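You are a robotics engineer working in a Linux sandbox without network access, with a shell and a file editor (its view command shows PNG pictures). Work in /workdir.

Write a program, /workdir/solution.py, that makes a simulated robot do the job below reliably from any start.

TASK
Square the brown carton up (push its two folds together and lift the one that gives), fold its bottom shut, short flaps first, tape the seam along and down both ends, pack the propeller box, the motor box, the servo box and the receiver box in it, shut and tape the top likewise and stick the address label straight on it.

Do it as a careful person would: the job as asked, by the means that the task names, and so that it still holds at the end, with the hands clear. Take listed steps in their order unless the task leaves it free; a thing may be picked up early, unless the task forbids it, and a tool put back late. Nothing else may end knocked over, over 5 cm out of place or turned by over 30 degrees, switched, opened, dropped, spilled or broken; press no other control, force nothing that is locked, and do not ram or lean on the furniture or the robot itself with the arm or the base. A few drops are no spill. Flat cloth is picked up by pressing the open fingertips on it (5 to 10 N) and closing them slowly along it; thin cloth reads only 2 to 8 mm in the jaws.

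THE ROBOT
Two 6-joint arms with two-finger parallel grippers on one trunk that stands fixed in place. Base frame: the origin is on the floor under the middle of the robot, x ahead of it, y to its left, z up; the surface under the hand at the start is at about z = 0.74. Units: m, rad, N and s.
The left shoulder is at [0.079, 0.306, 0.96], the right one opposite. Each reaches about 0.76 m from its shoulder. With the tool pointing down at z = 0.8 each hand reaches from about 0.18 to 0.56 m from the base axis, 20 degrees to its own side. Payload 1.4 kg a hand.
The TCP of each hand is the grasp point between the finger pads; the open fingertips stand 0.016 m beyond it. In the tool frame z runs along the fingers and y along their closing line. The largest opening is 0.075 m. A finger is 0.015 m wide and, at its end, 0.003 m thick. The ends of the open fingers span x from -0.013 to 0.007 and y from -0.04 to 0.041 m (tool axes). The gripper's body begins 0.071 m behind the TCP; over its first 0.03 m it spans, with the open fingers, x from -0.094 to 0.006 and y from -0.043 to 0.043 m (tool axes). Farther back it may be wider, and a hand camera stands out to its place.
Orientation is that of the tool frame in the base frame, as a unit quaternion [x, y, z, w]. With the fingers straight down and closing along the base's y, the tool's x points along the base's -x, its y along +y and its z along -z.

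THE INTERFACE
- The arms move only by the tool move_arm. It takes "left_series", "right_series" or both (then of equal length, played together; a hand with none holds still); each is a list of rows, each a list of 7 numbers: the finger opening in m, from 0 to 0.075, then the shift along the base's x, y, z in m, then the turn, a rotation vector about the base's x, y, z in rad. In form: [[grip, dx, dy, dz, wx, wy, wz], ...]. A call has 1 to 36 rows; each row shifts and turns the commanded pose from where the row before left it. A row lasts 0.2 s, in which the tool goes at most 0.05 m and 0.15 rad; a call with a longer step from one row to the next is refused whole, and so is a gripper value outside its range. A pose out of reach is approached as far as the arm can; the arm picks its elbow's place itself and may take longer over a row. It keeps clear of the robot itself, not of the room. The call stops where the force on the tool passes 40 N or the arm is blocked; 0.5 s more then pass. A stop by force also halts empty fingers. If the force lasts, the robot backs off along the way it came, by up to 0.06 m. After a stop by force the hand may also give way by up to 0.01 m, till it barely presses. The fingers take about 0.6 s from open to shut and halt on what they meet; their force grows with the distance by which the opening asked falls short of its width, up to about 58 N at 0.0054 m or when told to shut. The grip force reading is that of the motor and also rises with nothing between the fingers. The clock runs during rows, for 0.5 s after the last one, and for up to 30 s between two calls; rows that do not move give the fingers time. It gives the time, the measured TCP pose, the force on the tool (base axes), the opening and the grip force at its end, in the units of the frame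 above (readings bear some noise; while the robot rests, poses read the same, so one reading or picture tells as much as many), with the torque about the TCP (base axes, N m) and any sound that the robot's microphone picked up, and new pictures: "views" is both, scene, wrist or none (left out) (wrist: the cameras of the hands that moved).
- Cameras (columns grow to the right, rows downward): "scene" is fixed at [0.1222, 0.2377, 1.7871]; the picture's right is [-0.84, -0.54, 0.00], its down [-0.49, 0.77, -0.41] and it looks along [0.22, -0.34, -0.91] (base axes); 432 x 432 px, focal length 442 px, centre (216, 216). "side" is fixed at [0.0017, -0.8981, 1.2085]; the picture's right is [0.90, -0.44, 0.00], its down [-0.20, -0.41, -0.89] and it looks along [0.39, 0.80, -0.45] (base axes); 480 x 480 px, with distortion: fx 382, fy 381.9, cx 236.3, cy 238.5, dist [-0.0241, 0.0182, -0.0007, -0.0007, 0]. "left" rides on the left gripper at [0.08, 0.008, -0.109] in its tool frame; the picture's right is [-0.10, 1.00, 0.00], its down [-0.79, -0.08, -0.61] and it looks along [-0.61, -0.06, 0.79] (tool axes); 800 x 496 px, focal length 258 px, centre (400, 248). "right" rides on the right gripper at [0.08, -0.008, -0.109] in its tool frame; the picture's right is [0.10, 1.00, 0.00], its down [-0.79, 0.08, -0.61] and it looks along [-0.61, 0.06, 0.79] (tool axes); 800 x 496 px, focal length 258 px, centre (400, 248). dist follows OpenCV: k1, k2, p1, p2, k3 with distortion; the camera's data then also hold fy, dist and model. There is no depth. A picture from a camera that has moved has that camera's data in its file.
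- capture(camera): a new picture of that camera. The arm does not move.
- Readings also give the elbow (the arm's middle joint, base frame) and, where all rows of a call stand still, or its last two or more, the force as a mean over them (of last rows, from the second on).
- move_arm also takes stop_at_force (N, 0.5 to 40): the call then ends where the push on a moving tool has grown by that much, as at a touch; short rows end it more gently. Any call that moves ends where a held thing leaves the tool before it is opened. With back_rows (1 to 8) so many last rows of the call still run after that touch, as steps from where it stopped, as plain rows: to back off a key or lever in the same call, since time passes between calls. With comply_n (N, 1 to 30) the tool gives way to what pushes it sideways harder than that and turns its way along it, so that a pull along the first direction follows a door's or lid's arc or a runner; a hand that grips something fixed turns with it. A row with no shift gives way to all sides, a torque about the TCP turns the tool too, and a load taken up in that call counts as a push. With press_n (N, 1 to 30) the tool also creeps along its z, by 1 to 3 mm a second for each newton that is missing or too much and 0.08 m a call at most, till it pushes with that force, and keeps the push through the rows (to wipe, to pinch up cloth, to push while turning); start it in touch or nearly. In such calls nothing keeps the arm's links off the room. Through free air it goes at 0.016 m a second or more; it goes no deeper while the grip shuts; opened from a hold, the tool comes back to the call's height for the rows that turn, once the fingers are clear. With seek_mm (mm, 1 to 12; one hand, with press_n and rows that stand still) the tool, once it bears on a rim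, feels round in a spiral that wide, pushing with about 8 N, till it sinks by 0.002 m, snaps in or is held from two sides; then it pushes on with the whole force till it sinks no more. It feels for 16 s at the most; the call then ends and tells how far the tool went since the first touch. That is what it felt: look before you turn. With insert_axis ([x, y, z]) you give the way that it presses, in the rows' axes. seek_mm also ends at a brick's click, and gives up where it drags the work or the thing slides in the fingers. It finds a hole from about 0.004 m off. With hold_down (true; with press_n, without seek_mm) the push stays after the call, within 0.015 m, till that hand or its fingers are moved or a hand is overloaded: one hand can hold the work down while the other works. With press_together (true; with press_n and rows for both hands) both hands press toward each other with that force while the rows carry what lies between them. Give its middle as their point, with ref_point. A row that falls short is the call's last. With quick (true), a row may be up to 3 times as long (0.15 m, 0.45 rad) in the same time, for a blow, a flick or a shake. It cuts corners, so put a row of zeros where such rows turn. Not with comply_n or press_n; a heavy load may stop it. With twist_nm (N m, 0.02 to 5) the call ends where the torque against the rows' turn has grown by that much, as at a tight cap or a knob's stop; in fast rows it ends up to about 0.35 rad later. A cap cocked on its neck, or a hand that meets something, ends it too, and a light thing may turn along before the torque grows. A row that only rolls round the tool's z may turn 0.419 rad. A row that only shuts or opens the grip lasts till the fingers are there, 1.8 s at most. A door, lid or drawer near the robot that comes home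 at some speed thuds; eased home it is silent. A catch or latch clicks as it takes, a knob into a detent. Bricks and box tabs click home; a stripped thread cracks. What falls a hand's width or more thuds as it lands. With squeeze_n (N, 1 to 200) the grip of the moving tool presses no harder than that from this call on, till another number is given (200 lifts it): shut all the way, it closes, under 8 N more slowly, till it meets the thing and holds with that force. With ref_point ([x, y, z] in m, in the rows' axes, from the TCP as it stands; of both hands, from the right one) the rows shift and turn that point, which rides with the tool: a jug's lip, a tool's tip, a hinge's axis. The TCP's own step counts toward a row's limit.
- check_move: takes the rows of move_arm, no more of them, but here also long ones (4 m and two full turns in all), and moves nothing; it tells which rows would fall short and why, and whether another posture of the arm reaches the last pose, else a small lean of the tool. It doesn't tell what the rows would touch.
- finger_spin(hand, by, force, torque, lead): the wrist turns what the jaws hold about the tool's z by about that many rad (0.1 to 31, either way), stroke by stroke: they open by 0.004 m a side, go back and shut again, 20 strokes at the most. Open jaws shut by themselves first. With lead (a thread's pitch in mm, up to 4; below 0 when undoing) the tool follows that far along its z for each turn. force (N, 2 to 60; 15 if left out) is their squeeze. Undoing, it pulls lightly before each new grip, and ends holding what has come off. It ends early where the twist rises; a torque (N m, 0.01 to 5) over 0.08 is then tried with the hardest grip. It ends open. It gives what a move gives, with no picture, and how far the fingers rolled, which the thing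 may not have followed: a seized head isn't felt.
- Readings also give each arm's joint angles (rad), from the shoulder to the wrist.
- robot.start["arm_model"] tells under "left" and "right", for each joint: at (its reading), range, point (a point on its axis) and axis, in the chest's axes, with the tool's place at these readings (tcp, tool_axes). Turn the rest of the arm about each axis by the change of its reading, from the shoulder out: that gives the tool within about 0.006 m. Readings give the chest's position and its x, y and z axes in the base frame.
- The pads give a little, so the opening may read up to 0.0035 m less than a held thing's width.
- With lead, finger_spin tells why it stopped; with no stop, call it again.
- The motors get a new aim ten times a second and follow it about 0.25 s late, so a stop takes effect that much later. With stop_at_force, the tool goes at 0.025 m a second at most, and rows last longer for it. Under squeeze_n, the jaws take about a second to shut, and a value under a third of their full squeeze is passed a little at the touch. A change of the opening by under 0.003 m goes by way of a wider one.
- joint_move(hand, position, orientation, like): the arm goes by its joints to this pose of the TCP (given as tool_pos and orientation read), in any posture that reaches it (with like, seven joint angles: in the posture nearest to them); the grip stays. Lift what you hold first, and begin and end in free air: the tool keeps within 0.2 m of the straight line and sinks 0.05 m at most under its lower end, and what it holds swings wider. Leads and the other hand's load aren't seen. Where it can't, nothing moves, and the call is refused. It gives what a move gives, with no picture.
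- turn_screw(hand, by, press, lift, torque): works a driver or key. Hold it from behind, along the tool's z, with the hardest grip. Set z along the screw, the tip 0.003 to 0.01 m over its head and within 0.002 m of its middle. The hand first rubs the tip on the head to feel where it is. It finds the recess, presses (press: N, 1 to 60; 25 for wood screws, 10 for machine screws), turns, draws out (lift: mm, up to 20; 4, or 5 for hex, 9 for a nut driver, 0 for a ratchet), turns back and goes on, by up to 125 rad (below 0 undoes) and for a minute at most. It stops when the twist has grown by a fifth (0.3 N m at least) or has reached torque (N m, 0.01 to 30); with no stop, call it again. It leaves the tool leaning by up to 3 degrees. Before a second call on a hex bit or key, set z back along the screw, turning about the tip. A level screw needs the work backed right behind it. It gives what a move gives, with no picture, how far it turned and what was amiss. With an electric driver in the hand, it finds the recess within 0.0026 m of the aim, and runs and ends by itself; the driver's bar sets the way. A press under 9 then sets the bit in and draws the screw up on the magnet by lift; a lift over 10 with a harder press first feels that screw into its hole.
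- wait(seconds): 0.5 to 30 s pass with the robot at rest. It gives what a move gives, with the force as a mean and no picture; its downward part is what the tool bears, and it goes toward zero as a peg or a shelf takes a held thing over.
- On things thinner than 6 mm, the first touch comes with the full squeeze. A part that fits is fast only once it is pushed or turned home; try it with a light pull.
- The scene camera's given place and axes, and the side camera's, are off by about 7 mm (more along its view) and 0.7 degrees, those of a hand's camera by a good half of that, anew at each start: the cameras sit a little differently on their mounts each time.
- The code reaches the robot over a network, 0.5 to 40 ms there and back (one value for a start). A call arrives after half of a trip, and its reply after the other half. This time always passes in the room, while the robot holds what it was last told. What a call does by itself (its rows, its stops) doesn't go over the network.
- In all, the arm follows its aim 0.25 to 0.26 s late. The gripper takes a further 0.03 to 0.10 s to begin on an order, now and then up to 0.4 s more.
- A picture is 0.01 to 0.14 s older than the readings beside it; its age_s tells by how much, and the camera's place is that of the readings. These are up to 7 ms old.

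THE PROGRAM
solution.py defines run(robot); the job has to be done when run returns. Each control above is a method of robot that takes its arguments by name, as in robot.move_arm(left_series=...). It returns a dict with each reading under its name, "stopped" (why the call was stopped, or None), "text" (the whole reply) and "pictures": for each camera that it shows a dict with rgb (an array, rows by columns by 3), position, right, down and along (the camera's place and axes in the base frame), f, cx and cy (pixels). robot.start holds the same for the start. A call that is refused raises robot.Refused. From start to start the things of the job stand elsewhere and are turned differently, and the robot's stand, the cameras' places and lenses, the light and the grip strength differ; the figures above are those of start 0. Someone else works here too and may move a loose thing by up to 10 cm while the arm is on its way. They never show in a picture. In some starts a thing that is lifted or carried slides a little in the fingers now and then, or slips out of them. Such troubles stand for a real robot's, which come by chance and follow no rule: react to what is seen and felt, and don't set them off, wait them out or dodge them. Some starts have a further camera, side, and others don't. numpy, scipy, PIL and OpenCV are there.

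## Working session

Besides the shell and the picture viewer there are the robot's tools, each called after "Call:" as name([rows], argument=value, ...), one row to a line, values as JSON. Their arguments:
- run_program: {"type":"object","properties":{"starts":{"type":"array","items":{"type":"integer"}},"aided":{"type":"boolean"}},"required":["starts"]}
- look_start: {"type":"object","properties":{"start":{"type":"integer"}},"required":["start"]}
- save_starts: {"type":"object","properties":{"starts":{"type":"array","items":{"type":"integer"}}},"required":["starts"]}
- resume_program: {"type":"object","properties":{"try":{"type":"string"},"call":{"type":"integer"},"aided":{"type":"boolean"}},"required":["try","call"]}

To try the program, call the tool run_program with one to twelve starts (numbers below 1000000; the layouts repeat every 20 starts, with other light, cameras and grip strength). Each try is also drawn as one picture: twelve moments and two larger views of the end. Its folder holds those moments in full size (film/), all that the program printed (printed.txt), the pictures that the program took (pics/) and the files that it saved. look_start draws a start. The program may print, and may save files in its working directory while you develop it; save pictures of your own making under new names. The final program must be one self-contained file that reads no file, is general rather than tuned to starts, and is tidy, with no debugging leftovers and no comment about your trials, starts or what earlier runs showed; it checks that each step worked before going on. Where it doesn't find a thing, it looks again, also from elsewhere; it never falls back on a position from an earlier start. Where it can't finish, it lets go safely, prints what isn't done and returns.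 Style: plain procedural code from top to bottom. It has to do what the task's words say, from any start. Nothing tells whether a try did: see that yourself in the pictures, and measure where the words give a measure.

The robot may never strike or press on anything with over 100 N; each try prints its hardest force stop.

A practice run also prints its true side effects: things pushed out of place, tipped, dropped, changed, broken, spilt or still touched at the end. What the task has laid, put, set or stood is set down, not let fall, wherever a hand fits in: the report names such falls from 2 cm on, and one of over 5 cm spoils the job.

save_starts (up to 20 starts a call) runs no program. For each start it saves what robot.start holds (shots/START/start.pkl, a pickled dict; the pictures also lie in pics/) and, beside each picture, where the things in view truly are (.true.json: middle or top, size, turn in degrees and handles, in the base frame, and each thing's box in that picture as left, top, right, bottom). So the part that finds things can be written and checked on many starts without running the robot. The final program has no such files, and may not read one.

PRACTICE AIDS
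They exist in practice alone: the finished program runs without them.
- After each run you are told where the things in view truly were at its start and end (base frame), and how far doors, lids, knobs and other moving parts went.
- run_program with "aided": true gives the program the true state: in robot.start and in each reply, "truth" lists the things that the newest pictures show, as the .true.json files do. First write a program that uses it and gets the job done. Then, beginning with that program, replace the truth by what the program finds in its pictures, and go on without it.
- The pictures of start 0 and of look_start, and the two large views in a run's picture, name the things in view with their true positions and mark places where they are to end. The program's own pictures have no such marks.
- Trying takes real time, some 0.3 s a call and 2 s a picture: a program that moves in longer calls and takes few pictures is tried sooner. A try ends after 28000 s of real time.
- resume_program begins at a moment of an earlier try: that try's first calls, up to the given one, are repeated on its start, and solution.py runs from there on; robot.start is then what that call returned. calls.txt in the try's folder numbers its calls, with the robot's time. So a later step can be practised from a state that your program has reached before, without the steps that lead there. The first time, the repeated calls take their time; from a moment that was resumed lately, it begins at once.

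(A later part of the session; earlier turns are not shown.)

```bash
cd /workdir/dev; cat see.py handle.py
```

```text
from survey import *

BOXES = {"propeller box": ("yellow", (0.14, 0.036, 0.034)), "motor box": ("red", (0.052, 0.052, 0.04)),
         "servo box": ("blue", (0.066, 0.042, 0.036)), "receiver box": ("green", (0.072, 0.044, 0.026))}
ROLL, ROLLER, HANDLE = np.array([0.033, 0.0096, 0]), np.array([0.138, -0.0525, 0]), -0.0178
GUN_HEIGHT, LABEL_HEIGHT = 0.029, 0.075
END = LONG / 2 + BOARD
SIDES = (-X, X, Y, -Y)


def box_corners(size):
    return np.multiply(size, (-0.5, -0.5, 0)), np.multiply(size, (0.5, 0.5, 1))


def box_faces(lo, hi):
    return cuboid(lo, hi)[[[0, 1, 3, 2], [4, 5, 7, 6], [0, 1, 5, 4], [2, 3, 7, 6], [0, 2, 6, 4], [1, 3, 7, 5]]]


def gun_faces():
    """The red parts of the gun, its handle and hub. x runs along the handle toward the roll, z up from the lying gun's middle."""
    hub = ROLL + 0.025 * Z
    rim = [hub + rot(Z, a) @ (0.0357 * X) for a in range(0, 361, 15)]
    return np.vstack([box_faces((-0.1535, HANDLE - 0.0098, -0.013), (-0.026, HANDLE + 0.0098, 0.013)), [[hub, *rim[k:k + 3]] for k in range(0, 24, 2)]])


def label_faces():
    """The label round its middle. x runs away from the tab that stands out of the feeder."""
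    return np.array([[[-0.057, -0.038, 0], [0.057, -0.038, 0], [0.057, 0.038, 0], [-0.057, 0.038, 0]]])


def thing_blocks(name, T, size=None):
    """What a thing takes up when it lies on the table at T."""
    if name in BOXES:
        return [block(T, *box_corners(size))]
    if name == "label":
        return [block(T, (-0.034, -0.06, 0), (0.088, 0.06, LABEL_HEIGHT)), block(T, (-0.057, -0.038, LABEL_HEIGHT - 0.002), (0, 0.038, LABEL_HEIGHT))]
    return [block(T, (-0.022, -0.045, 0), (0.087, 0.064, 0.058)), block(T, (0.06, -0.066, 0), (0.153, 0, 0.056)),
            block(T, (-0.154, HANDLE - 0.011, 0), (-0.02, HANDLE + 0.011, 0.046))]


def note(name, T, size=None):
    S["things"][name] = T, size
    S["world"][name] = thing_blocks(name, T, size)


def spot(name, views, near, span):
    """Look for a thing on the table in these views, within span of near. Notes it and tells whether it is there."""
    if name in BOXES:
        colour, (a, b, c) = BOXES[name]
        sizes = sorted({(a, b, c), (a, c, b), (b, c, a)}, key=lambda size: size != S["things"].get(name, (None, (a, b, c)))[1])
        shapes = [(box_faces(*box_corners(size)), size, range(-45, 45, 15) if size[0] == size[1] else range(-90, 90, 15)) for size in sizes if size[2] < 0.08]
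    elif name == "label":
        colour, shapes = "white", [(label_faces() + LABEL_HEIGHT * Z, None, range(-80, 81, 10))]
    else:
        colour, shapes = "red", [(gun_faces() + GUN_HEIGHT * Z, None, range(-180, 180, 10))]
    alike = corners_of(S["world"].get({"motor box": "gun", "gun": "motor box"}.get(name), []))
    views = [dict(view, hidden=view["hidden"] | paint(view, alike, 3)) for view in views]
    found = []
    for faces, size, yaws in shapes:
        yaws = np.radians(yaws) + near[2]
        place, score = match(views, colour, faces, match(views, colour, faces, near, span, yaws)[0], 0.03, yaws)
        place, share, doubt = fit_shape(views, colour, lambda x: apply(frame(*x), faces), place, [0.02, 0.02, 0.3])
        DBG[0]("spot", name, place, score, share, doubt)
        if score > 0.35 and share > 0.55 and (doubt < (0.004, 0.004, 0.08)).all():
            found.append((share - 0.15 * bool(found), frame(*place), size))
        if share > 0.7:
            break
    if found:
        note(name, *max(found, key=lambda f: f[0])[1:])
    return bool(found)


def vantage(hand, target, distance, elsewhere=0, facing=Z):
    """A pose from which the hand's camera sees the target, which faces that way."""
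    chance, clear, home = np.random.default_rng(elsewhere), gauge(hand), joints(hand, parking(hand))[0]
    now, best = (aimed(hand) @ S["mount"][hand])[:3, 3], (-np.inf, parking(hand))
    for azimuth, slope, roll, down, far in chance.uniform([0, 20, 0, 14, 0.85], [360, 60, 360, 28, 1.25], (400, 5)):
        d = rot(Z, azimuth) @ rot(Y, slope) @ Z * distance * far
        if unit(d) @ facing > 0.5 and np.linalg.norm(target + d - now) > 0.12 * bool(elsewhere):
            T = pose(target + d, aim(-d, Z) @ rot(Z, roll) @ rot(X, -down)) @ inv(S["mount"][hand])
            q, room = joints(hand, T)
            if room > 0.15:
                score = min(clear(*balls(hand, q, OPEN)).min(), 0.06) - 0.006 * np.linalg.norm(q - home)
                best = max(best, (score, T), key=lambda b: b[0])
    return best[1]


def find(names, near):
    """Look for these things round a place, and again from elsewhere and farther off till they are found."""
    for k, side in enumerate((0, 0, 0.2, -0.2, 0.45, -0.45)):
        target = np.array([near[0], np.clip(near[1] + side, -0.6, 0.4), TABLE])
        hand = HANDS[int(target[1] < -0.08)]
        travel(hand, vantage(hand, target, 0.3 + 0.02 * k, k))
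        views = [look(hand)]
        park(hand)
        views.insert(0, look("scene"))
        names = [name for name in names if not spot(name, views, np.r_[target[:2], 0], 0.3)]
        if not names:
            return
    raise Trouble(f"the {names[0]} is not found")


def carton_faces(x):
    """The carton's walls and flaps. x holds its place, its shear, the angles of its upper and its lower flaps, and whether it lies.

    The flaps come in the order near, far, left, right. A lying carton has its upper flaps away from the robot."""
    faces, lying = [], round(x[12])
    for n, upper, lower in zip(SIDES, x[4:8], x[8:12]):
        middle, edge = n * (WIDE / 2 + BOARD, END, 0), np.abs(n[[1, 0, 2]]) * (WIDE / 2 + BOARD, END, 0)
        faces.append([middle + s * edge + z * HIGH / 2 * Z for s, z in ((-1, -1), (1, -1), (1, 1), (-1, 1))])
        for s, angle in ((1, upper), (-1, lower)):
            over = BOARD * np.sin(angle) ** 2 * abs(n[0])
            root, out = middle + s * (HIGH / 2 + over) * Z, (FLAP + over) * (s * np.cos(angle) * Z - np.sin(angle) * n)
            faces.append([root - 0.96 * edge, root + 0.96 * edge, root + 0.96 * edge + out, root - 0.96 * edge + out])
    faces = np.array(faces) @ np.array([[np.cos(x[3]), np.sin(x[3]), 0], Y, Z]) * (1, 1 - 0.026 * np.sin(x[3]) ** 2, 1)
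    middle = WIDE / 2 * np.cos(x[3]) + BOARD if lying else rim_height(x) - HIGH / 2
    return apply(frame(*x[:3]) @ pose(middle * Z, rot(Y, 90 * lying)), faces)


def rim_height(x):
    return HIGH + (BOARD if x[8] > 0.8 else FLAP)


def carton_frame():
    """The carton's frame on the table, and the height of its upper hinges when it stands."""
    return frame(*S["carton"][:3]), rim_height(S["carton"])


def shear():
    return np.degrees(S["carton"][3])


def flaps():
    return np.degrees(S["carton"][4:8])


def lying():
    return S["carton"][12] > 0.5


def expect(place=None, shear=None, upper=None, lower=None, lying=None):
    """Change what is believed of the carton (angles in degrees), and what it takes up."""
    x = S["carton"] = S["carton"].copy()
    for part, value, scale in ((x[:3], place, 1), (x[3:4], shear, DEGREE), (x[4:8], upper, DEGREE), (x[8:12], lower, DEGREE), (x[12:], lying, 1)):
        part[:] = part if value is None else np.multiply(value, scale)
    S["guesses"].insert(0, x)
    S["world"]["carton"] = [block(pose(q.mean(0), aim(np.cross(q[1] - q[0], q[3] - q[0]), q[1] - q[0])), -half, half)
                            for q in carton_faces(x) for half in [np.r_[np.linalg.norm(q[[1, 3]] - q[0], axis=1), BOARD] / 2]]


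def fit_carton(views, x, search):
    """Fit the carton to these views, beginning at x or, with search, at the place round it that suits the first view best."""
    shut = np.abs(x[4:12] - np.pi / 2) < 0.02
    spread = np.r_[0.03, 0.03, 0.2, (0.3 if shut.any() else 10) * DEGREE, np.where(shut, 0.1, [12] * 4 + [2] * 4) * DEGREE, 0.001]
    if search:
        faces = carton_faces(np.r_[0, 0, 0, x[3:]]) - TABLE * Z
        x = np.r_[match(views[:1], "brown", faces, x[:3], 0.18, x[2] + np.radians(np.arange(-42, 43, 6)))[0], x[3:]]
    return fit_shape(views, "brown", carton_faces, x, spread)


def see_carton():
    """Measure the carton from three sides, and tell which of the states expected of it since the last look it is in. Gives the views."""
    for k in range(3):
        for hand in HANDS:
            travel(hand, vantage(hand, np.r_[S["carton"][:2], TABLE + 0.08], 0.38, k))
        views, best = [look(hand) for hand in HANDS], (None, 0)
        park(*HANDS)
        views.insert(0, look("scene"))
        for search in (False, True):
            for x in S["guesses"]:
                if best[1] < 0.85 - 0.1 * search:
                    fit = fit_carton(views, x, search)
                    DBG[0]("guess", x, *fit)
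                    best = fit if fit[1] > best[1] + 0.03 else best
        DBG[0]("carton", *best)
        if best[1] > 0.55:
            S["carton"], S["guesses"] = best[0], []
            expect()
            return views
    raise Trouble("the carton is not found as it should be")


def check_unmoved():
    """Make sure that no bare table shows where the carton should be."""
    view = look("scene")
    inside = cv2.erode(paint(view, carton_faces(S["carton"])), np.ones((5, 5))) > view["hidden"]
    bare = cv2.morphologyEx((inside & (tint(view, "table")[..., 1] > 0.5)).astype(np.uint8), cv2.MORPH_OPEN, np.ones((3, 3))).sum()
    DBG[0]("bare", bare)
    require(bare < 80, "the carton has moved")
from carry import *

FINGERS = 0.045
OUTER, INNER = TIP - FINGERS / 2 * Y, TIP + FINGERS / 2 * Y
FOLD = LONG / 2 + 0.002


def bed():
    """The frame of the wall on which the lying carton rests."""
    return carton_frame()[0] @ pose(WIDE / 2 * np.sin(S["carton"][3]) * Y)


def expect_opened(B, angle):
    """Believe that the carton lies on the wall at B with its side walls raised to this angle."""
    expect(place_of(B @ pose(-WIDE / 2 * np.cos(angle * DEGREE) * Y)), 90 - angle)


def leaning(B, y, z, lean, part=TIP, pitch=0):
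    """The tool's pose with this part at y and z over the bed, its fingers leaning to the left and pitched ahead."""
    R = rot(X, lean) @ rot(Y, -pitch) @ aim(-Z, -X)
    return B @ pose([0, y, z] - R @ part, R)


def at_folds(B, angle, off=0, heights=(0, 0)):
    """The left fingertips at the fold on the table and the right ones at the fold that gives, raised to this angle."""
    at = lambda *values: np.interp(angle, [35, 60, 80, 90], values)
    _, y, z = rot(X, -angle) @ ((at(0, 0.002, 0.007, 0.011) - WIDE) * Y) - (FOLD + off) * Y
    return [leaning(B, FOLD + off, heights[0], at(-16, -24, -32, -32), TIP, S["pitch"][0]),
            leaning(B, y, z + heights[1], at(30, 26, 16, 12), OUTER, S["pitch"][1] * at(1, 0.5, 0, 0))]


def choose_pitches(places):
    """Pitch each hand as little as keeps it clear of things and in reach at these beds and angles."""
    def merit(k, pitch):
        S["pitch"] = pitch, pitch
        hand, poses = HANDS[k], [joints(HANDS[k], at_folds(B, angle, 0.012)[k]) for B, angle in places]
        clear = min(gauge(hand, ("table", "carton", *HANDS))(*balls(hand, q, k * FINGERS)).min() for q, _ in poses)
        return min(clear, 0.015) + 0.1 * min(0.12, *[room for _, room in poses]) - 0.0001 * abs(pitch)

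    S["pitch"] = [max(range(-24, 31, 6), key=lambda pitch: merit(k, pitch)) for k in (0, 1)]
    DBG[0]("pitch", S["pitch"])


def push_folds(steps, heights, lead, speed):
    """Push the folds together through these steps of bed, angle, force and the two hands' lifts."""
    poses = []
    for B, angle, push, lifts in steps:
        left, right = (shifted(T, lead[h]) for h, T in zip(HANDS, at_folds(B, angle, 0, np.add(heights, lifts))))
        poses.append((bearing("left", left, -push * B[:3, 1] - 2 * Z * (not np.ravel(lifts)[0])), bearing("right", right, push * B[:3, 1] + Z * (angle > 5), OUTER)))
    go_both(*zip(*poses), speed=speed, spin=0.2)


def meet_folds(B, angle, height):
    """Feel for the table beside the folds and bring the fingertips to them. Gives the fingertips' heights and the hands' leads."""
    def lower(off, heights, speed):
        goals = dict(zip(HANDS, at_folds(B, angle, off, heights)))
        go_both(*[[shifted(goals[h], lead[h])] for h in HANDS], speed=speed)
        return goals

    lead = {h: hover(h, T, grip) for h, T, grip in zip(HANDS, at_folds(B, angle, 0.012, (0.05, 0.05)), (0, FINGERS))}
    check_unmoved()
    lead = settle(lower(0.012, (0.014, 0.014), 0.06))
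    lower(0.012, (-0.007, 0 if angle else -0.007), 0.03)
    heights = np.array([fingertip(measured("left"))[2] - TABLE + 0.0035, 0 if angle else apply(measured("right"), OUTER)[2] - TABLE + height])
    DBG[0]("table", heights - (0.0035, height))
    lower(0.012, heights + 0.003, 0.04)
    lead = settle(lower(0.004, heights, 0.04), 0.0008)
    return heights, {h: lead[h] + side * 0.002 * B[:3, 1] for h, side in zip(HANDS, (-1, 1))}


def drag(goal):
    """Slide the flat carton to this place."""
    start, end = bed(), frame(*goal) @ pose(WIDE / 2 * Y)
    choose_pitches([(start, 0), (end, 0)])
    heights, lead = meet_folds(start, 0, 0.003)
    push_folds([(start, 0, 4, 0), (start, 0, 10, 0)], heights, lead, 0.04)
    expect(goal)
    push_folds([(end, 0, 10, 0), (end, 0, 0, 0)], heights, lead, 0.04)
    go_both(*zip(at_folds(end, 0, 0.012, heights + 0.004), at_folds(end, 0, 0.012, (0.05, 0.05))), speed=0.06)
    see_carton()


def on_top(B, angle, height, push=0):
    """The right fingertip on the upper wall, near its right end."""
    _, y, z = rot(X, -angle) @ (-WIDE * Y) + [0, 0.04 - LONG / 2, 0.007 + height]
    return bearing("right", leaning(B, y, z, 4, INNER), -push * Z, INNER)


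def bend_over(B, angle):
    """Press on the upper wall, take it along far past square and hold it there, so that the creases come to rest square."""
    go("right", on_top(B, angle, 0, 12), speed=0.04)
    height = (apply(measured("right"), INNER) - apply(on_top(B, angle, 0), INNER))[2]
    DBG[0]("height", height)
    expect_opened(B, 90)
    if max(apart(aimed("left"), parking("left"))) > 0.03:
        go("left", *[leaning(B, FOLD + y, z, -32, TIP, S["pitch"][0]) for y, z in ((0.02, 0.02), (0.035, 0.1))], speed=0.1)
        park("left")
    for angles, seconds in ((np.linspace(angle, 135, 8), 10), (np.linspace(135, 91, 7), 2)):
        go("right", *[on_top(B, a, height, np.interp(a, [105, 130], [11, 5])) for a in angles], speed=0.08)
        DBG[0]("show", "bent")
        pause(seconds)
    go("right", on_top(B, 91, height), on_top(B, 91, 0.05), speed=0.05)
    see_carton()


def bend_again():
    """Set the creases of a carton that stands open but not square."""
    B, angle = bed(), 90 - shear()
    hover("right", on_top(B, angle, 0.03), FINGERS)
    check_unmoved()
    bend_over(B, angle)


def open_up(shift, height):
    """Push the folds together and lift the one that gives, shift the carton to the right as it stands open, and set its creases."""
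    B, angle = bed(), 0 if shear() > 80 else 90 - shear()
    moved, reached = lambda part: B @ pose(-part * shift * Y), max(30, angle + 5)
    choose_pitches([(B, angle), (B, 60), (moved(1), 90)])
    heights, lead = meet_folds(B, angle, height)
    push_folds([(B, angle, 4, 0)], heights, lead, 0.05)
    if angle < 20:
        push_folds([(B, angle, 24, 0)], heights, lead, 0.05)
        push_folds([(B, angle, 24, (0, 0.012))], heights, lead, 0.03)
    heights[1], lead = 0.003, {h: np.zeros(3) for h in HANDS}
    push_folds([(B, a, push, 0) for a, push in ((8, 20), (12, 16), (20, 12)) if a > angle] + [(B, reached, 11 - reached / 15, 0)], heights, lead, 0.06)
    sunk = (apply(measured("right"), OUTER) - apply(at_folds(B, reached)[1], OUTER)) @ B[:3, 1]
    DBG[0]("sunk", sunk)
    require(sunk < 0.012, "the fold does not give")
    expect_opened(B, 30)
    push_folds([(B, max(a, reached), push, 0) for a, push in ((45, 6), (60, 4))], heights, lead, 0.06)
    push_folds([(moved(part), max(a, reached), push, 0.012) for part, a, push in ((0, 62, 4), (0.5, 70, 3), (1, 80, 2))], heights, lead, 0.06)
    expect_opened(moved(1), 55)
    push_folds([(moved(1), 90, 2, 0.004)], heights, lead, 0.06)
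    bend_over(moved(1), 90)


def clamp_axes(lean, pitch):
    n = rot(Y, pitch) @ Z
    b = np.radians(lean)
    return aim(n * np.sin(b) - Y * np.cos(b), n * np.cos(b) + Y * np.sin(b))


def clamp_and_carry(goal, tumble):
    """Take the carton by its ends and set it down at goal; with tumble, a quarter turn over, away from the robot."""
    start, before, shut = S["carton"][:3], 90 * lying(), flaps()[0] > 80
    corners = cuboid((-0.0885, -END, -0.0545 if S["carton"][8] > 0.8 else -0.136), (0.0885, END, 0.0545 if shut else 0.136))
    grasp, push = (-0.022 * Z, 14) if shut else (0 * Z, 12)
    lead, twist = np.zeros((2, 3)), np.zeros(3)

    def hands(t, lift, off=0):
        """From t = -1 to 0 the carton swings toward its new yaw, from 0 to 1 it goes to the goal."""
        F = frame(*(start + max(t, 0) * (goal - start))[:2], np.interp(t, [-1, 0, 1], [start[2], min(start[2], goal[2]), goal[2]]))
        yaw, tipped = np.degrees(place_of(F)[2]), 90 * max(t, 0) * tumble
        turned = rot(Y, before + tipped)
        middle = (lift - (corners @ turned[2]).min()) * Z + turned @ grasp
        return (F @ tip(middle + (END + 0.0045 + off) * Y, clamp_axes(33, pitch + tipped)),
                tip(apply(F, middle - (END + 0.003 + off) * Y), axes(max(76, yaw + 55), min(58, 66 - yaw / 2), 80)), F[:3, 1])

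    def carry(steps, force, speed):
        poses = [(bearing("left", pose(L[:3, 3] + lead[0], turn(twist) @ L[:3, :3]), -force * a), bearing("right", shifted(R, lead[1]), force * a))
                 for L, R, a in (hands(*step) for step in steps)]
        go_both(*zip(*poses), speed=speed, spin=5 * speed)
        L, R, a = hands(*steps[-1])
        miss = np.array([fingertip(T) - fingertip(measured(h)) for h, T in zip(HANDS, (L, R))])
        lead[:] += 0.6 * (miss - np.outer(miss @ a, a))
        twist[:] += 0.6 * rotvec(L[:3, :3] @ measured("left")[:3, :3].T)
        DBG[0]("carry", steps[-1], miss, (miss[0] - miss[1]) @ a)

    for pitch in range(122, 155, 4) if tumble else (180,):
        if min(joints("left", hands(t, 0, off)[0])[1] for t, off in ((-1, 0.025), (0, 0))) > 0.1:
            break
    ahead = {h: hover(h, T, OPEN * (h == "left")) for h, T in zip(HANDS, hands(-1, 0, 0.025))}
    check_unmoved()
    go_both(*[[shifted(T, ahead[h])] for h, T in zip(HANDS, hands(-1, 0, -0.003))], speed=0.04)
    carry([(-1, 0)], push, 0.04)
    if tumble and lying():
        expect(goal, -shear(), *np.degrees(S["carton"][[[9, 8, 10, 11], [5, 4, 6, 7]]]), False)
    else:
        expect(goal, lying=tumble or lying())
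    carry([(-1, 0.02), (-0.5, 0.02), (0, 0.02)], push, 0.06)
    for part in np.linspace(0, 1, 10)[1:].reshape(3, 3):
        carry([(t, 0.025) for t in part], push, 0.08)
    carry([(1, 0.016)], push, 0.04)
    carry([(1, 0.007)], push, 0.04)
    carry([(1, 0.005)], 0, 0.04)
    go_both(*zip(hands(1, 0.005, 0.03)[:2]), speed=0.06)
    see_carton()


def pinch_pose(hand, F, top, off=0, bent=1):
    """The jaws round the upright short flap on this hand's side."""
    side, lean, slant = (1, 22, 18) if hand == "left" else (-1, 0, 38)
    return F @ pose([0, side * (LONG + BOARD) / 2, top + off] + rot(X, -lean * bent) @ (0.066 * Z), rot(X, -lean) @ axes(0, slant))


def set_square(goal):
    """Take the standing carton by its short flaps and set it down square at goal."""
    start, (F, top) = S["carton"][:3], carton_frame()
    lead = {h: hover(h, pinch_pose(h, F, top, 0.06, 0.3), OPEN) for h in HANDS}
    check_unmoved()

    def hands(*steps, **options):
        go_both(*[[shifted(pinch_pose(h, frame(*(start + t * (goal - start))), top, off, bent), lead[h]) for t, off, bent in steps] for h in HANDS], **options)

    hands((0, 0, 0.3), speed=0.1)
    go("right", aimed("right"), grip=0, squeeze_n=200)
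    hands((0, 0, 1), grips={"left": 0.02}, speed=0.04)
    go("left", aimed("left"), grip=0, squeeze_n=200)
    DBG[0]("pinched", np.array([gap(h) for h in HANDS]))
    require(min(gap(h) for h in HANDS) > 0.0008, "the jaws have missed a short flap")
    expect(goal, 0)
    hands(*[(t, 0.012, 1) for t in np.linspace(0, 1, 5)], speed=0.06, spin=0.3)
    lead = settle({h: pinch_pose(h, frame(*goal), top, 0.012) for h in HANDS})
    hands((1, -0.001, 1), speed=0.04)
    go("left", aimed("left"), grip=0.02)
    hands((1, -0.001, 0), speed=0.04)
    hands((1, -0.001, 0), grips={h: 0.06 for h in HANDS})
    hands((1, 0.06, 0), speed=0.1)
    see_carton()
```

```bash
cd /workdir/dev; cat flaps.py tape.py pack.py label.py main.py
```

```text
from handle import *


def on_flap(top, n, angle, out, along, off=0):
    """The point over the flap of the wall that faces n, that far out from its hinge, and the flap's outer normal."""
    up, normal = (rot(np.cross(n, Z), angle) @ v for v in (Z, n))
    hinge = n * (WIDE / 2, LONG / 2, 0) + (top - BOARD * abs(n[1])) * Z
    return hinge + out * up + along * np.abs(np.cross(n, Z)) + (BOARD + 0.004 + off) * normal, normal


def short_pose(hand, F, top, angle, off=0, push=0):
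    at = lambda *values: np.interp(angle, [0, 45, 90, 150], values)
    if hand == "left":
        n, along, R = Y, 0, axes(at(-105, -95, -90, -90), at(55, 45, 35, 22), at(40, 20, 0, 0))
    else:
        n, along, R = -Y, -0.01, axes(at(34, 39, 44, 50), at(55, 35, 22, 5), at(80, 50, 20, 0))
    p, normal = on_flap(top, n, angle, at(0.062, 0.062, 0.06, 0.052), along, off)
    return bearing(hand, F @ tip(p, R), -push * F[:3, :3] @ normal)


def long_pose(hand, F, top, angle, off=0, push=0):
    at = lambda *values: np.interp(angle, [0, 45, 90], values)
    if hand == "left":
        n, along, R = X, 0.07, axes(at(-114, -112, -110), at(68, 60, 52), at(-80, -45, -10))
    else:
        n, along, R = -X, 0.06, axes(at(15, 35, 32), at(36, 32, 32), at(92, 100, 95))
    p, normal = on_flap(top, n, angle, 0.06, along, off)
    return bearing(hand, F @ tip(p, R), -push * F[:3, :3] @ normal)


def lying_pose(F, top, height):
    """The right hand lies across both short flaps: its fingertips on the left one, its heel on the right one."""
    at = lambda *values: np.interp(height, [0, 0.035], values)
    return F @ tip([at(-0.023, -0.006), 0.062, top - 0.002 + height], axes(at(79, 84), 42 - 120 * height, 180))


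def hinge_pose(F, top, angle, off=0):
    """The left hand's jaws round the left edge of the far long flap, which stands at this angle."""
    return F @ pose([(WIDE + BOARD) / 2, 0, top], rot(Y, -angle)) @ pose([0, 0.103 + off, 0.06 + off / 3], axes(-90, 62))


def over_pose(hand, F, top, angle, off=0, push=0):
    """The right hand reaches over the near long flap and bears down on the far one."""
    return bearing(hand, F @ tip(on_flap(top, X, angle, 0.055, -0.06, off)[0], axes(60, 20)), -push * Z)


def to_flap(hand, place, F, top, angle=0):
    hover(hand, place(hand, F, top, angle, 0.02), 0)


def bend(place, F, top, push, speed=0.06, **angles):
    """Take each hand named through its flap's angles."""
    play({h: route(h, [place(h, F, top, a, 0, push * min(1, a / 30)) for a in angles[h]], speed) for h in angles})


def fold_short(most, rest):
    """Bend the short flaps in, beyond flat as far as there is room, so that their creases set."""
    F, top = carton_frame()
    for hand in HANDS[::-1]:
        to_flap(hand, short_pose, F, top)
    check_unmoved()
    expect(upper=(0, 0, *rest))
    bend(short_pose, F, top, 3, **{h: np.linspace(0, a, 10) for h, a in zip(HANDS, most)})
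    pause(10)
    bend(short_pose, F, top, 0, 0.09, **{h: np.linspace(a, 45, 5)[1:] for h, a in zip(HANDS, most)})
    see_carton()


def start_long(F, top):
    """Get the long flaps over short flaps that spring up: the right hand keeps these down till a long flap does."""
    far = flaps()[1]
    lead = hover("left", hinge_pose(F, top, far, 0.05), 0.04)
    check_unmoved()
    go("left", shifted(hinge_pose(F, top, far), lead), speed=0.06)
    lead = settle({"left": hinge_pose(F, top, far)})["left"]
    go("left", aimed("left"), grip=0, squeeze_n=200)
    DBG[0]("pinched", gap("left"))
    require(gap("left") > 0.0008, "the jaws have missed the far flap")
    go("left", shifted(hinge_pose(F, top, 0), lead), speed=0.05, spin=0.3)
    ahead = hover("right", lying_pose(F, top, 0.1), 0)
    go("right", *[shifted(lying_pose(F, top, height), ahead) for height in (0.035, 0)], speed=0.06)
    settle({"right": lying_pose(F, top, 0)})
    DBG[0]("show", "lying")
    go("left", *[shifted(hinge_pose(F, top, a), lead) for a in (12, 24, 35)], speed=0.05, spin=0.3)
    go("right", shifted(lying_pose(F, top, 0), 0.1 * Z), speed=0.08)
    go("left", *[shifted(hinge_pose(F, top, a), lead) for a in (50, 65)], speed=0.05, spin=0.3)
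    expect(upper=(0, 65, 88, 88))
    to_flap("right", over_pose, F, top, 62)
    bend(over_pose, F, top, 1, right=(64,))
    DBG[0]("show", "far")
    go("left", aimed("left"), aimed("left"), grip=0.022)
    go("left", shifted(hinge_pose(F, top, 65, 0.05), lead), speed=0.08)
    bend(over_pose, F, top, 8, right=(75, 90))
    expect(upper=(0, 88, 88, 88))
    to_flap("left", long_pose, F, top, 90)
    bend(long_pose, F, top, 12, left=(90,))
    DBG[0]("show", "ready")
    go("right", over_pose("right", F, top, 90, 0.03), speed=0.08)
    to_flap("right", long_pose, F, top)
    bend(long_pose, F, top, 5, right=(0, 10, 20, 35, 50, 70, 90))


def fold_long(springy):
    """Bend the long flaps down over the short ones and hold them there till their creases set."""
    F, top = carton_frame()
    if springy:
        start_long(F, top)
    else:
        for hand in HANDS[::-1]:
            to_flap(hand, long_pose, F, top)
        check_unmoved()
        bend(long_pose, F, top, 5, **{h: (0, 10, 20, 35, 50, 70, 90) for h in HANDS})
    DBG[0]("show", "both")
    expect(upper=(52, 52, 88, 88))
    pause(25)
    bend(long_pose, F, top, 0, 0.09, **{h: (75, 60, 45, 30) for h in HANDS})
    see_carton()
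from flaps import *

TAIL = 0.052


def gun_grip():
    """The tool's pose relative to the middle of the gun that it holds."""
    return shifted(S["held"]["right"][2], -GUN_HEIGHT * Z)


def gun_at(F, y, z, angle):
    """The gun's pose with its roller here in the seam's plane and its handle raised by this angle from the way it goes."""
    R = rot(X, angle) @ np.column_stack([-Y, Z, -X])
    return F @ pose([0, y, z] - R @ ROLLER, R)


def flaps_held(F, top, height, push=0):
    return bearing("left", F @ tip([0, 0.075, top + BOARD + 0.004 + height], axes(-90, 42, 0)), -push * Z)


def carton_held(F, top, height, push=0):
    return bearing("left", F @ tip([0.062, 0.065, top + BOARD + 0.004 + height], axes(-125, 51, -42)), push * (0.15 * F[:3, 1] - Z))


def press_down(place, F, top, opening, push):
    """Lower the left hand onto the carton's top till it bears on it with this force."""
    lead = hover("left", place(F, top, 0.06), opening)
    go("left", *[shifted(place(F, top, h, p), lead) for h, p in ((0.035, 0), (0.015, 4), (0, 5), (0, push))], speed=0.05)


def let_up(place, F, top):
    go("left", place(F, top, 0.01), place(F, top, 0.05), speed=0.1)
    park("left")


def roller_aim(F, y, z, facing, angle, push, off=0):
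    """The aim that presses the roller on this point of the carton, whose normal is tilted to the left by facing."""
    roller, middle = apply(inv(gun_grip()), [ROLLER, ROLL])
    normal = rot(X, -facing) @ Z
    T = gun_at(F, *([y, z] + (0.012 + off) * normal[1:]), angle) @ gun_grip()
    T = bearing("right", shifted(T, F[:3, :3] @ S["lead"]), 4.5 * Z, middle)
    return bearing("right", T, -push * F[:3, :3] @ normal, roller)


def roll(F, *steps, speed=0.04):
    """Take the roller through these steps, keeping it over the seam. Gives its place on the carton."""
    go("right", *[roller_aim(F, *step) for step in steps], speed=speed, spin=0.4)
    require(holding("right"), "the gun has slipped out")
    now = apply(inv(F) @ measured("right") @ inv(gun_grip()), ROLLER)
    S["lead"][0] -= 0.6 * now[0]
    DBG[0]("roll", steps[-1], now, S["lead"])
    return now


def tape_on(F, top):
    """Hold the flaps shut, start the tape on the right end and roll it up over the edge onto them."""
    up, start = top + BOARD, top + BOARD - TAIL
    lead = S["lead"] = np.zeros(3)
    travel("right", roller_aim(F, -END, start, -90, 120, 0, 0.032))
    check_unmoved()
    press_down(flaps_held, F, top, 0.06, 13)
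    lead[2] = start - roll(F, (-END, start, -90, 120, 0, 0.018))[2]
    roll(F, (-END, start, -90, 120, 0, 0.008))
    roll(F, (-END, start, -90, 120, 8))
    DBG[0]("show", "tape starts")
    wall = roll(F, (-END, up - 0.02, -90, 120, 8))[1]
    require(any(roll(F, (-END, up + rise, -90, 112, 7))[1] > wall + 0.014 for rise in (-0.006, 0, 0.006, 0.012, 0.018, 0.024)),
            "the roller does not climb onto the carton")
    lead[2] = 0
    roll(F, (-END + 0.02, up, 0, 100, 0, 0.004))
    roll(F, (-END + 0.02, up, 0, 95, 0, -0.003), (-END + 0.024, up, 0, 90, 9))
    roll(F, (-0.07, up, 0, 82, 9))
    require(roll(F, (-0.04, up, 0, 80, 9))[1] > -0.07, "the roller does not run along the seam")
    expect(upper=90)
    let_up(flaps_held, F, top)


def tape_off(F, top):
    """Roll the tape on to the left end and down it, and cut it there."""
    up, low = top + BOARD, 26 if top > 0.15 else 36
    roll(F, (0.02, up, 0, 60, 9))
    S["lead"][1] = 0.08 - roll(F, (0.08, up, 0, low, 8))[1]
    press_down(carton_held, F, top, 0, 18)
    level = roll(F, (0.095, up, 0, low, 8))[2]
    require(any(roll(F, (END + beyond, up, 0, low, 7))[2] < level - 0.012 for beyond in (-0.008, 0, 0.008, 0.016, 0.024)), "the roller does not leave the top")
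    edge, S["lead"][1] = level - 0.012, 0
    S["lead"][2] = edge - 0.024 - roll(F, (END, edge - 0.024, 90, low, 0, 0.004))[2]
    roll(F, (END, edge - 0.024, 90, low, 0, -0.004), (END, edge - 0.028, 90, low, 8), speed=0.03)
    roll(F, (END, edge - 0.04, 90, low, 8), speed=0.03)
    roll(F, (END, edge - TAIL, 90, low, 8), speed=0.03)
    DBG[0]("show", "tape down")
    roll(F, (END, edge - TAIL, 90, low, 0, 0.004))
    let_up(carton_held, F, top)
    roll(F, (END, edge - TAIL, 90, 66, 1))
    roll(F, (END, up - 0.04, 90, 66, 0, 0.06), (END, up + 0.06, 90, 70, 0, 0.06), speed=0.1)


def tape_share(views, points, across, normal):
    """How much of this line, on a face with this normal, differs in colour from the card on both sides, or None if the views show too little."""
    strips, votes = points + np.array([-0.058, 0, 0.058])[:, None, None] * across, np.zeros(len(points))
    for view in views:
        if unit(view["T"][:3, 3] - points.mean(0)) @ normal > 0.45:
            redness = table_map(view, "redness", strips)
            if redness[::2].any():
                votes += (redness[1] != 0) * np.where(np.abs(redness[1] - np.median(redness[::2][redness[::2] != 0])) > 0.022, 1, -0.45)
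    return (votes[votes != 0] > 0).mean() if (votes != 0).mean() > 0.6 else None


def taped():
    """Look whether tape runs along the seam and down both ends."""
    views, (F, top) = see_carton(), carton_frame()
    stretches = [("right", np.linspace([0, -0.11, 0], [0, 0.11, 0], 24), Z)]
    stretches += [(hand, np.linspace([0, s * END, -0.012], [0, s * END, -0.03], 8), s * F[:3, 1]) for hand, s in zip(HANDS, (1, -1))]
    for hand, points, normal in stretches:
        points = apply(F, points + (top + BOARD) * Z)
        for k in range(4):
            share = tape_share(views, points, F[:3, 0], normal)
            DBG[0]("taped", normal, share)
            if (share or 0) > 0.7:
                break
            if k == 3 or (k and share is not None):
                return False
            travel(hand, vantage(hand, points.mean(0), 0.24, k, normal))
            views.append(look(hand))
            park(hand)
    return True


def tape_seam():
    fetch("gun")
    F, top = carton_frame()
    tape_on(F, top)
    tape_off(F, top)
    put_away("right")
    require(taped(), "the tape does not cover the seam and both ends")
from tape import *

LANES = {"propeller box": 0.036, "motor box": -0.024, "servo box": -0.024, "receiver box": 0.036}


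def in_carton(name):
    """Look into the carton for this box."""
    F, top = carton_frame()
    travel("right", F @ pose([0, -0.008, 0.25], rot(Y, -12) @ aim(-Z, -Y)))
    for view in (look("right"), look("scene")):
        mouth = paint(view, [apply(F, cuboid((-WIDE / 2, -LONG / 2, top), (WIDE / 2, LONG / 2, top)))])
        far = np.linalg.norm(view["T"][:3, 3] - F[:3, 3])
        area = (tint(view, BOXES[name][0])[..., 1] > 0.5)[mouth > view["hidden"]].sum() * (far / view["f"]) ** 2
        DBG[0]("inside", name, area)
        if area > 0.0005:
            return True
    return False


def stow(name):
    """Put a box into the carton, on what is in its lane. The hand only just fits the carton's length."""
    fetch(name)
    F, lane, size = carton_frame()[0], LANES[name], S["things"][name][1]
    floor = 2 * BOARD + sum(S["things"][other][1][2] for other in S["packed"] if LANES[other] == lane)
    depth = apply(inv(S["held"]["right"][2]), cuboid(*box_corners(size)))[:, 2].max()
    tilt = 0 if lane < 0 else 10 if floor < 0.02 else 5
    at = lambda y, z, tilt=tilt: F @ pose([lane, -y, z], rot(Y, -tilt) @ aim(-Z, -Y))
    above, entry, low = at(0.008, 0.25, 12), at(0.008, 0.125), at(-0.014, floor + depth + 0.0003 * tilt + 0.001)
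    lead = hover("right", above)
    require(holding("right"), f"the {name} has slipped out")
    check_unmoved()
    go("right", shifted(at(0.008, 0.18), lead), shifted(entry, lead), speed=0.1)
    lead = settle({"right": entry})["right"]
    go("right", shifted(at(-0.014, 0.1), lead), speed=0.06)
    lead = release("right", low, lead)
    go("right", *[shifted(T, lead) for T in (at(-0.014, 0.1), entry, at(0.008, 0.18), above)], speed=0.1)


def pack(name):
    if holding("right") or name in S["world"] or not in_carton(name):
        stow(name)
        require(in_carton(name), f"the {name} is not in the carton")
    S["packed"].append(name)
    see_carton()
from pack import *

PEEL = ((0.002, 0.012), (0.006, 0.025), (0.014, 0.045), (0.022, 0.065), (0.025, 0.085), (0, 0.11))


def tab_pose(L, R, x, z):
    """The left fingertips, with the axes R, on the tab of a label at L, or shifted by x and z from there."""
    return L @ tip([x - 0.04, 0, z], R)


def dab_pose(L, x, height, push=0):
    return bearing("right", L @ tip([x, 0, 0.003 + height], axes(150, 20)), -push * Z)


def dab(L, x):
    go("right", dab_pose(L, x, 0.015), dab_pose(L, x, 0, 2), *[dab_pose(L, x, 0, 12)] * 3, speed=0.06)


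def label_place():
    """Where the label belongs: in the middle of the far top flap, along the seam."""
    F, top = carton_frame()
    return F @ pose([WIDE / 4 + 0.001, 0, top + BOARD], rot(Z, -90))


def tab_axes(L):
    """The left hand's axes, relative to the label at L, that suit both peeling it and laying it down."""
    def merit(skew, roll):
        poses = [joints("left", tab_pose(at, axes(skew, 65, roll), x, z)) for at in (L, label_place()) for x, z in ((-0.05, 0), (0, 0), *PEEL[-2:])]
        clear = min(gauge("left", ("label",))(*balls("left", q, 0.05)).min() for q, _ in poses[:4])
        return min(clear, 0.02) + 0.1 * min(0.15, *[room for _, room in poses]) - 0.0001 * abs(skew) + 0.00002 * roll

    skew, roll = max(((skew, roll) for skew in range(-40, 41, 10) for roll in (90, -90)), key=lambda choice: merit(*choice))
    DBG[0]("pitch", (skew, roll))
    return axes(skew, 65, roll)


def peel():
    """Pinch the label's tab with the left hand and peel it off the feeder. Gives the hand's axes relative to it."""
    feeder = lambda: shifted(S["things"]["label"][0], (LABEL_HEIGHT - 0.003) * Z)
    find(["label"], S["things"]["label"][0][:2, 3])
    L = feeder()
    R = tab_axes(L)
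    lead = hover("left", tab_pose(L, R, -0.045, 0), 0.05)
    DBG[0]("show", "at tab")
    require(spot("label", [look("scene"), look("left")], place_of(L), 0.04) and apart(L, feeder())[0] < 0.01, "the label has moved")
    go("left", shifted(tab_pose(L, R, -0.002, 0), lead), speed=0.05)
    lead = settle({"left": tab_pose(L, R, 0, 0)})["left"]
    go("left", aimed("left"), grip=0, squeeze_n=200)
    go("left", *[shifted(tab_pose(L, R, x, z), lead) for x, z in PEEL], speed=0.03)
    S["load"]["left"] = np.array([[0, 0, z, 0.04] for z in (0.04, 0.08)])
    DBG[0]("show", "peeled")
    return R


def lay_label(R):
    """Lower the label onto the carton, and press it down with the right hand while the left one lets go."""
    L = label_place()
    lead = hover("left", tab_pose(L, R, 0.02, 0.075))
    check_unmoved()
    DBG[0]("show", "label above")
    for x, z in ((0.02, 0.055), (0.01, 0.04), (0.003, 0.022), (0, 0.01)):
        go("left", shifted(tab_pose(L, R, x, z), lead), speed=0.03)
        lead = settle({"left": tab_pose(L, R, x, z)})["left"]
    S["load"]["left"] = NO_LOAD
    travel("right", dab_pose(L, 0.043, 0.03), 0)
    dab(L, 0.043)
    go("right", dab_pose(L, 0.043, 0.015), speed=0.06)
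    dab(L, 0.014)
    go("left", shifted(tab_pose(L, R, 0, 0.016), lead), aimed("left"), grip=0.014)
    go("left", shifted(tab_pose(L, R, -0.02, 0.018), lead), speed=0.03)
    go("left", shifted(tab_pose(L, R, -0.06, 0.04), lead), speed=0.05)
    park("left")
    for last, x in ((0.014, -0.014), (-0.014, -0.043)):
        go("right", dab_pose(L, last, 0.015), speed=0.06)
        dab(L, x)
    go("right", dab_pose(L, -0.043, 0.04), speed=0.06)


def label_on_carton():
    """How far the label is turned from straight on the carton's top, in degrees, or None if it is not there."""
    views, L = see_carton(), label_place()
    faces = label_faces() + (L[2, 3] - TABLE) * Z
    place = match(views, "white", faces, place_of(L), 0.08, place_of(L)[2] + np.radians(np.arange(-45, 46, 5)))[0]
    place, share, _ = fit_shape(views, "white", lambda x: apply(frame(*x), faces), place, [0.02, 0.02, 0.3])
    DBG[0]("label", place - place_of(L), share)
    return np.degrees(place[2] - place_of(L)[2]) if share > 0.5 else None


def stick_label():
    lay_label(peel())
    turned = label_on_carton()
    require(turned is not None and abs(turned) < 10, "the label is not straight on the carton")
from label import *


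def patch(place, half_x, half_y):
    return block(frame(*place), (-half_x, -half_y, 0), (half_x, half_y, 0.1))


def along(place, y):
    return place_of(frame(*place) @ pose(y * Y))


def plan_work():
    """Choose where the flat carton is opened, where it then lies, where it is stood up and where it is worked on."""
    (x, y, yaw), first = S["carton"][:3], S["first"]
    opened = np.array([x, y, yaw])
    if carton_faces(S["carton"])[..., 0].min() < 0.175:
        opened[[0, 2]] = max(x, 0.355), np.clip(yaw, -8 * DEGREE, 3 * DEGREE)
    work = np.array([np.interp(first[0], [0.31, 0.33, 0.44, 0.54], [0.373, 0.39, 0.39, 0.49]), np.clip(first[1], -0.155, -0.125), 32 * DEGREE])
    S["places"] = dict(opened=opened, lying=along(opened, WIDE / 2 - np.clip(y + 0.22, 0.05, 0.17)), work=work,
                       stood=work + (0, 0, -29 * DEGREE), tipped=work + (0, -0.025, -24 * DEGREE))


def keep_free(opening):
    """Note the room that the carton and the hands need, with or without what opening it takes."""
    at = S["places"]
    S["zones"] = [patch(at["work"], 0.09, END + 0.01)]
    if not upright():
        S["zones"] += [patch(at["tipped"], 0.136, END), patch((at["tipped"] + at["work"]) / 2, 0.11, END), patch(along(at["tipped"], 0.15), 0.06, 0.03)]
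    if opening:
        S["zones"] += [patch(place, 0.136, END) for place in (at["lying"], (at["lying"] + at["stood"]) / 2)] + [patch(at["stood"], 0.1, END)]
        S["zones"] += [patch(at["opened"], 0.136, 0.195)] * int(needs_drag())
        for flat in (frame(*S["carton"][:3]), frame(*at["opened"])):
            S["zones"] += [block(flat, (-0.02, 0.2, 0), (0.04, 0.24, 0.1)), block(flat, (-0.01, -0.265, 0), (0.09, -0.2, 0.1))]


def needs_drag():
    return shear() > 80 and carton_faces(S["carton"])[..., 0].min() < 0.175


def upright():
    return not lying() and S["carton"][8] > 0.8


def make_room(opening):
    """Move the loose things out of the room kept for the carton, and from where the carton would shut the right hand out."""
    keep_free(opening)
    for name in ("gun", *BOXES):
        if name not in S["packed"] and name != holding("right"):
            T, size = where(name)
            clear = clearance(zones_for(name))(apply(T, footprint(name, size))).min()
            DBG[0]("room", name, clear)
            if clear < 0.006 or (opening and name in BOXES and T[1, 3] < -0.08 and not ready_holds(name, T, size, True)):
                move(name, False)


def look_round():
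    S["first"] = place = survey()
    K = frame(*place)
    S["carton"] = np.r_[place, 88 * DEGREE, np.zeros(8), 1]
    expect()
    for names, near in ((["gun"], (0.05, -0.32, 0)), (["propeller box"], (0.19, 0, 0)), (["motor box", "servo box", "receiver box", "label"], (0.02, 0.34, 0))):
        find(names, apply(K, near))
    del S["world"]["unseen"]
    plan_work()


def square_up():
    if shear() > 80:
        plan_work()
    if needs_drag():
        make_room(True)
        drag(S["places"]["opened"])
    if shear() > 30:
        make_room(True)
        S["tries"] += 1
        open_up(np.clip(-apply(inv(bed()), frame(*S["places"]["lying"])[:3, 3])[1], 0, 0.17), (0.0045, 0.006, 0.008)[S["tries"] % 3])
    if 6 < shear() <= 30:
        bend_again()
    require(abs(shear()) < 9, "the carton does not stay square")


def off_spot():
    off = S["carton"][:3] - S["places"]["work"]
    return np.hypot(*off[:2]) > 0.035 or abs(off[2]) > 9 * DEGREE


def to_work_spot():
    """Bring the standing carton to where both hands get at it."""
    if off_spot():
        make_room(False)
        if np.abs(flaps()[2:]).max() < 25:
            set_square(S["places"]["work"])
        else:
            clamp_and_carry(S["places"]["work"], False)
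        require(not off_spot(), "the carton is not where it is worked on")


def stand_up():
    if lying():
        clamp_and_carry(S["places"]["stood"], True)
    require(not lying(), "the carton does not stand")
    to_work_spot()


def short_flaps():
    if flaps()[2:].min() < 35:
        to_work_spot()
        fold_short(*(((100, 135), (60, 80)) if upright() else ((150, 150), (88, 88))))
    require(flaps()[2:].min() > 35, "a short flap still stands up")


def long_flaps():
    if flaps()[:2].min() < 35:
        to_work_spot()
        fold_long(upright())
    require(flaps()[:2].min() > 35 and flaps()[2:].min() > 60, "the long flaps do not lie over the short ones")


def tape():
    side = "top" if upright() else "bottom"
    if flaps().min() < 85 or holding("right") or not taped():
        to_work_spot()
        make_room(False)
        tape_seam()
    S["taped"].append(side)


def turn_over():
    make_room(False)
    if not lying() and not upright():
        clamp_and_carry(S["places"]["tipped"], True)
    if lying():
        clamp_and_carry(S["places"]["work"] + (0.012, 0, 0), True)
    require(upright(), "the carton does not stand on its bottom")


def pack_boxes():
    for name in BOXES:
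        if name not in S["packed"]:
            to_work_spot()
            keep_free(False)
            pack(name)


def withdraw(hand):
    S["sent"][hand] = as_read(hand)
    T = measured(hand)
    if not holding(hand):
        go(hand, T, T, T, grip=min(OPEN, gap(hand) + 0.015))
    go(hand, shifted(T, 0.06 * unit(1.5 * Z - T[:3, 2])), speed=0.06)


def back_off():
    """Get both hands clear of whatever they touch."""
    for action in (withdraw, park, park):
        for hand in HANDS:
            try:
                action(hand)
            except (Trouble, S["robot"].Refused) as trouble:
                print(f"While backing off: {trouble}")


def attempt(step, tries):
    """Try a step till it has worked, looking at the carton anew after each failure."""
    for k in range(tries):
        try:
            if k and "places" in S:
                see_carton()
            step()
            return True
        except (Trouble, S["robot"].Refused) as trouble:
            print(f"Trouble: {trouble}")
            DBG[0]("trouble")
            back_off()
    return False


def let_go():
    for hand in HANDS:
        if holding(hand):
            put_away(hand)
    park(*HANDS)


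STEPS = (("find the things", look_round, 3), ("square the carton up", square_up, 5), ("stand it up", stand_up, 3),
         ("fold the bottom's short flaps", short_flaps, 3), ("fold the bottom's long flaps", long_flaps, 3), ("tape the bottom", tape, 3),
         ("turn the carton over", turn_over, 3), ("pack the boxes", pack_boxes, 8), ("fold the top's short flaps", short_flaps, 3),
         ("fold the top's long flaps", long_flaps, 3), ("tape the top", tape, 3), ("stick the label on", stick_label, 3))


def run(robot):
    begin(robot)
    furnish()
    S.update(packed=[], taped=[], tries=0)
    for k, (_, step, tries) in enumerate(STEPS):
        if not attempt(step, tries):
            print("Not done:", ", ".join(what for what, _, _ in STEPS[k:]))
            break
    attempt(let_go, 2)
```

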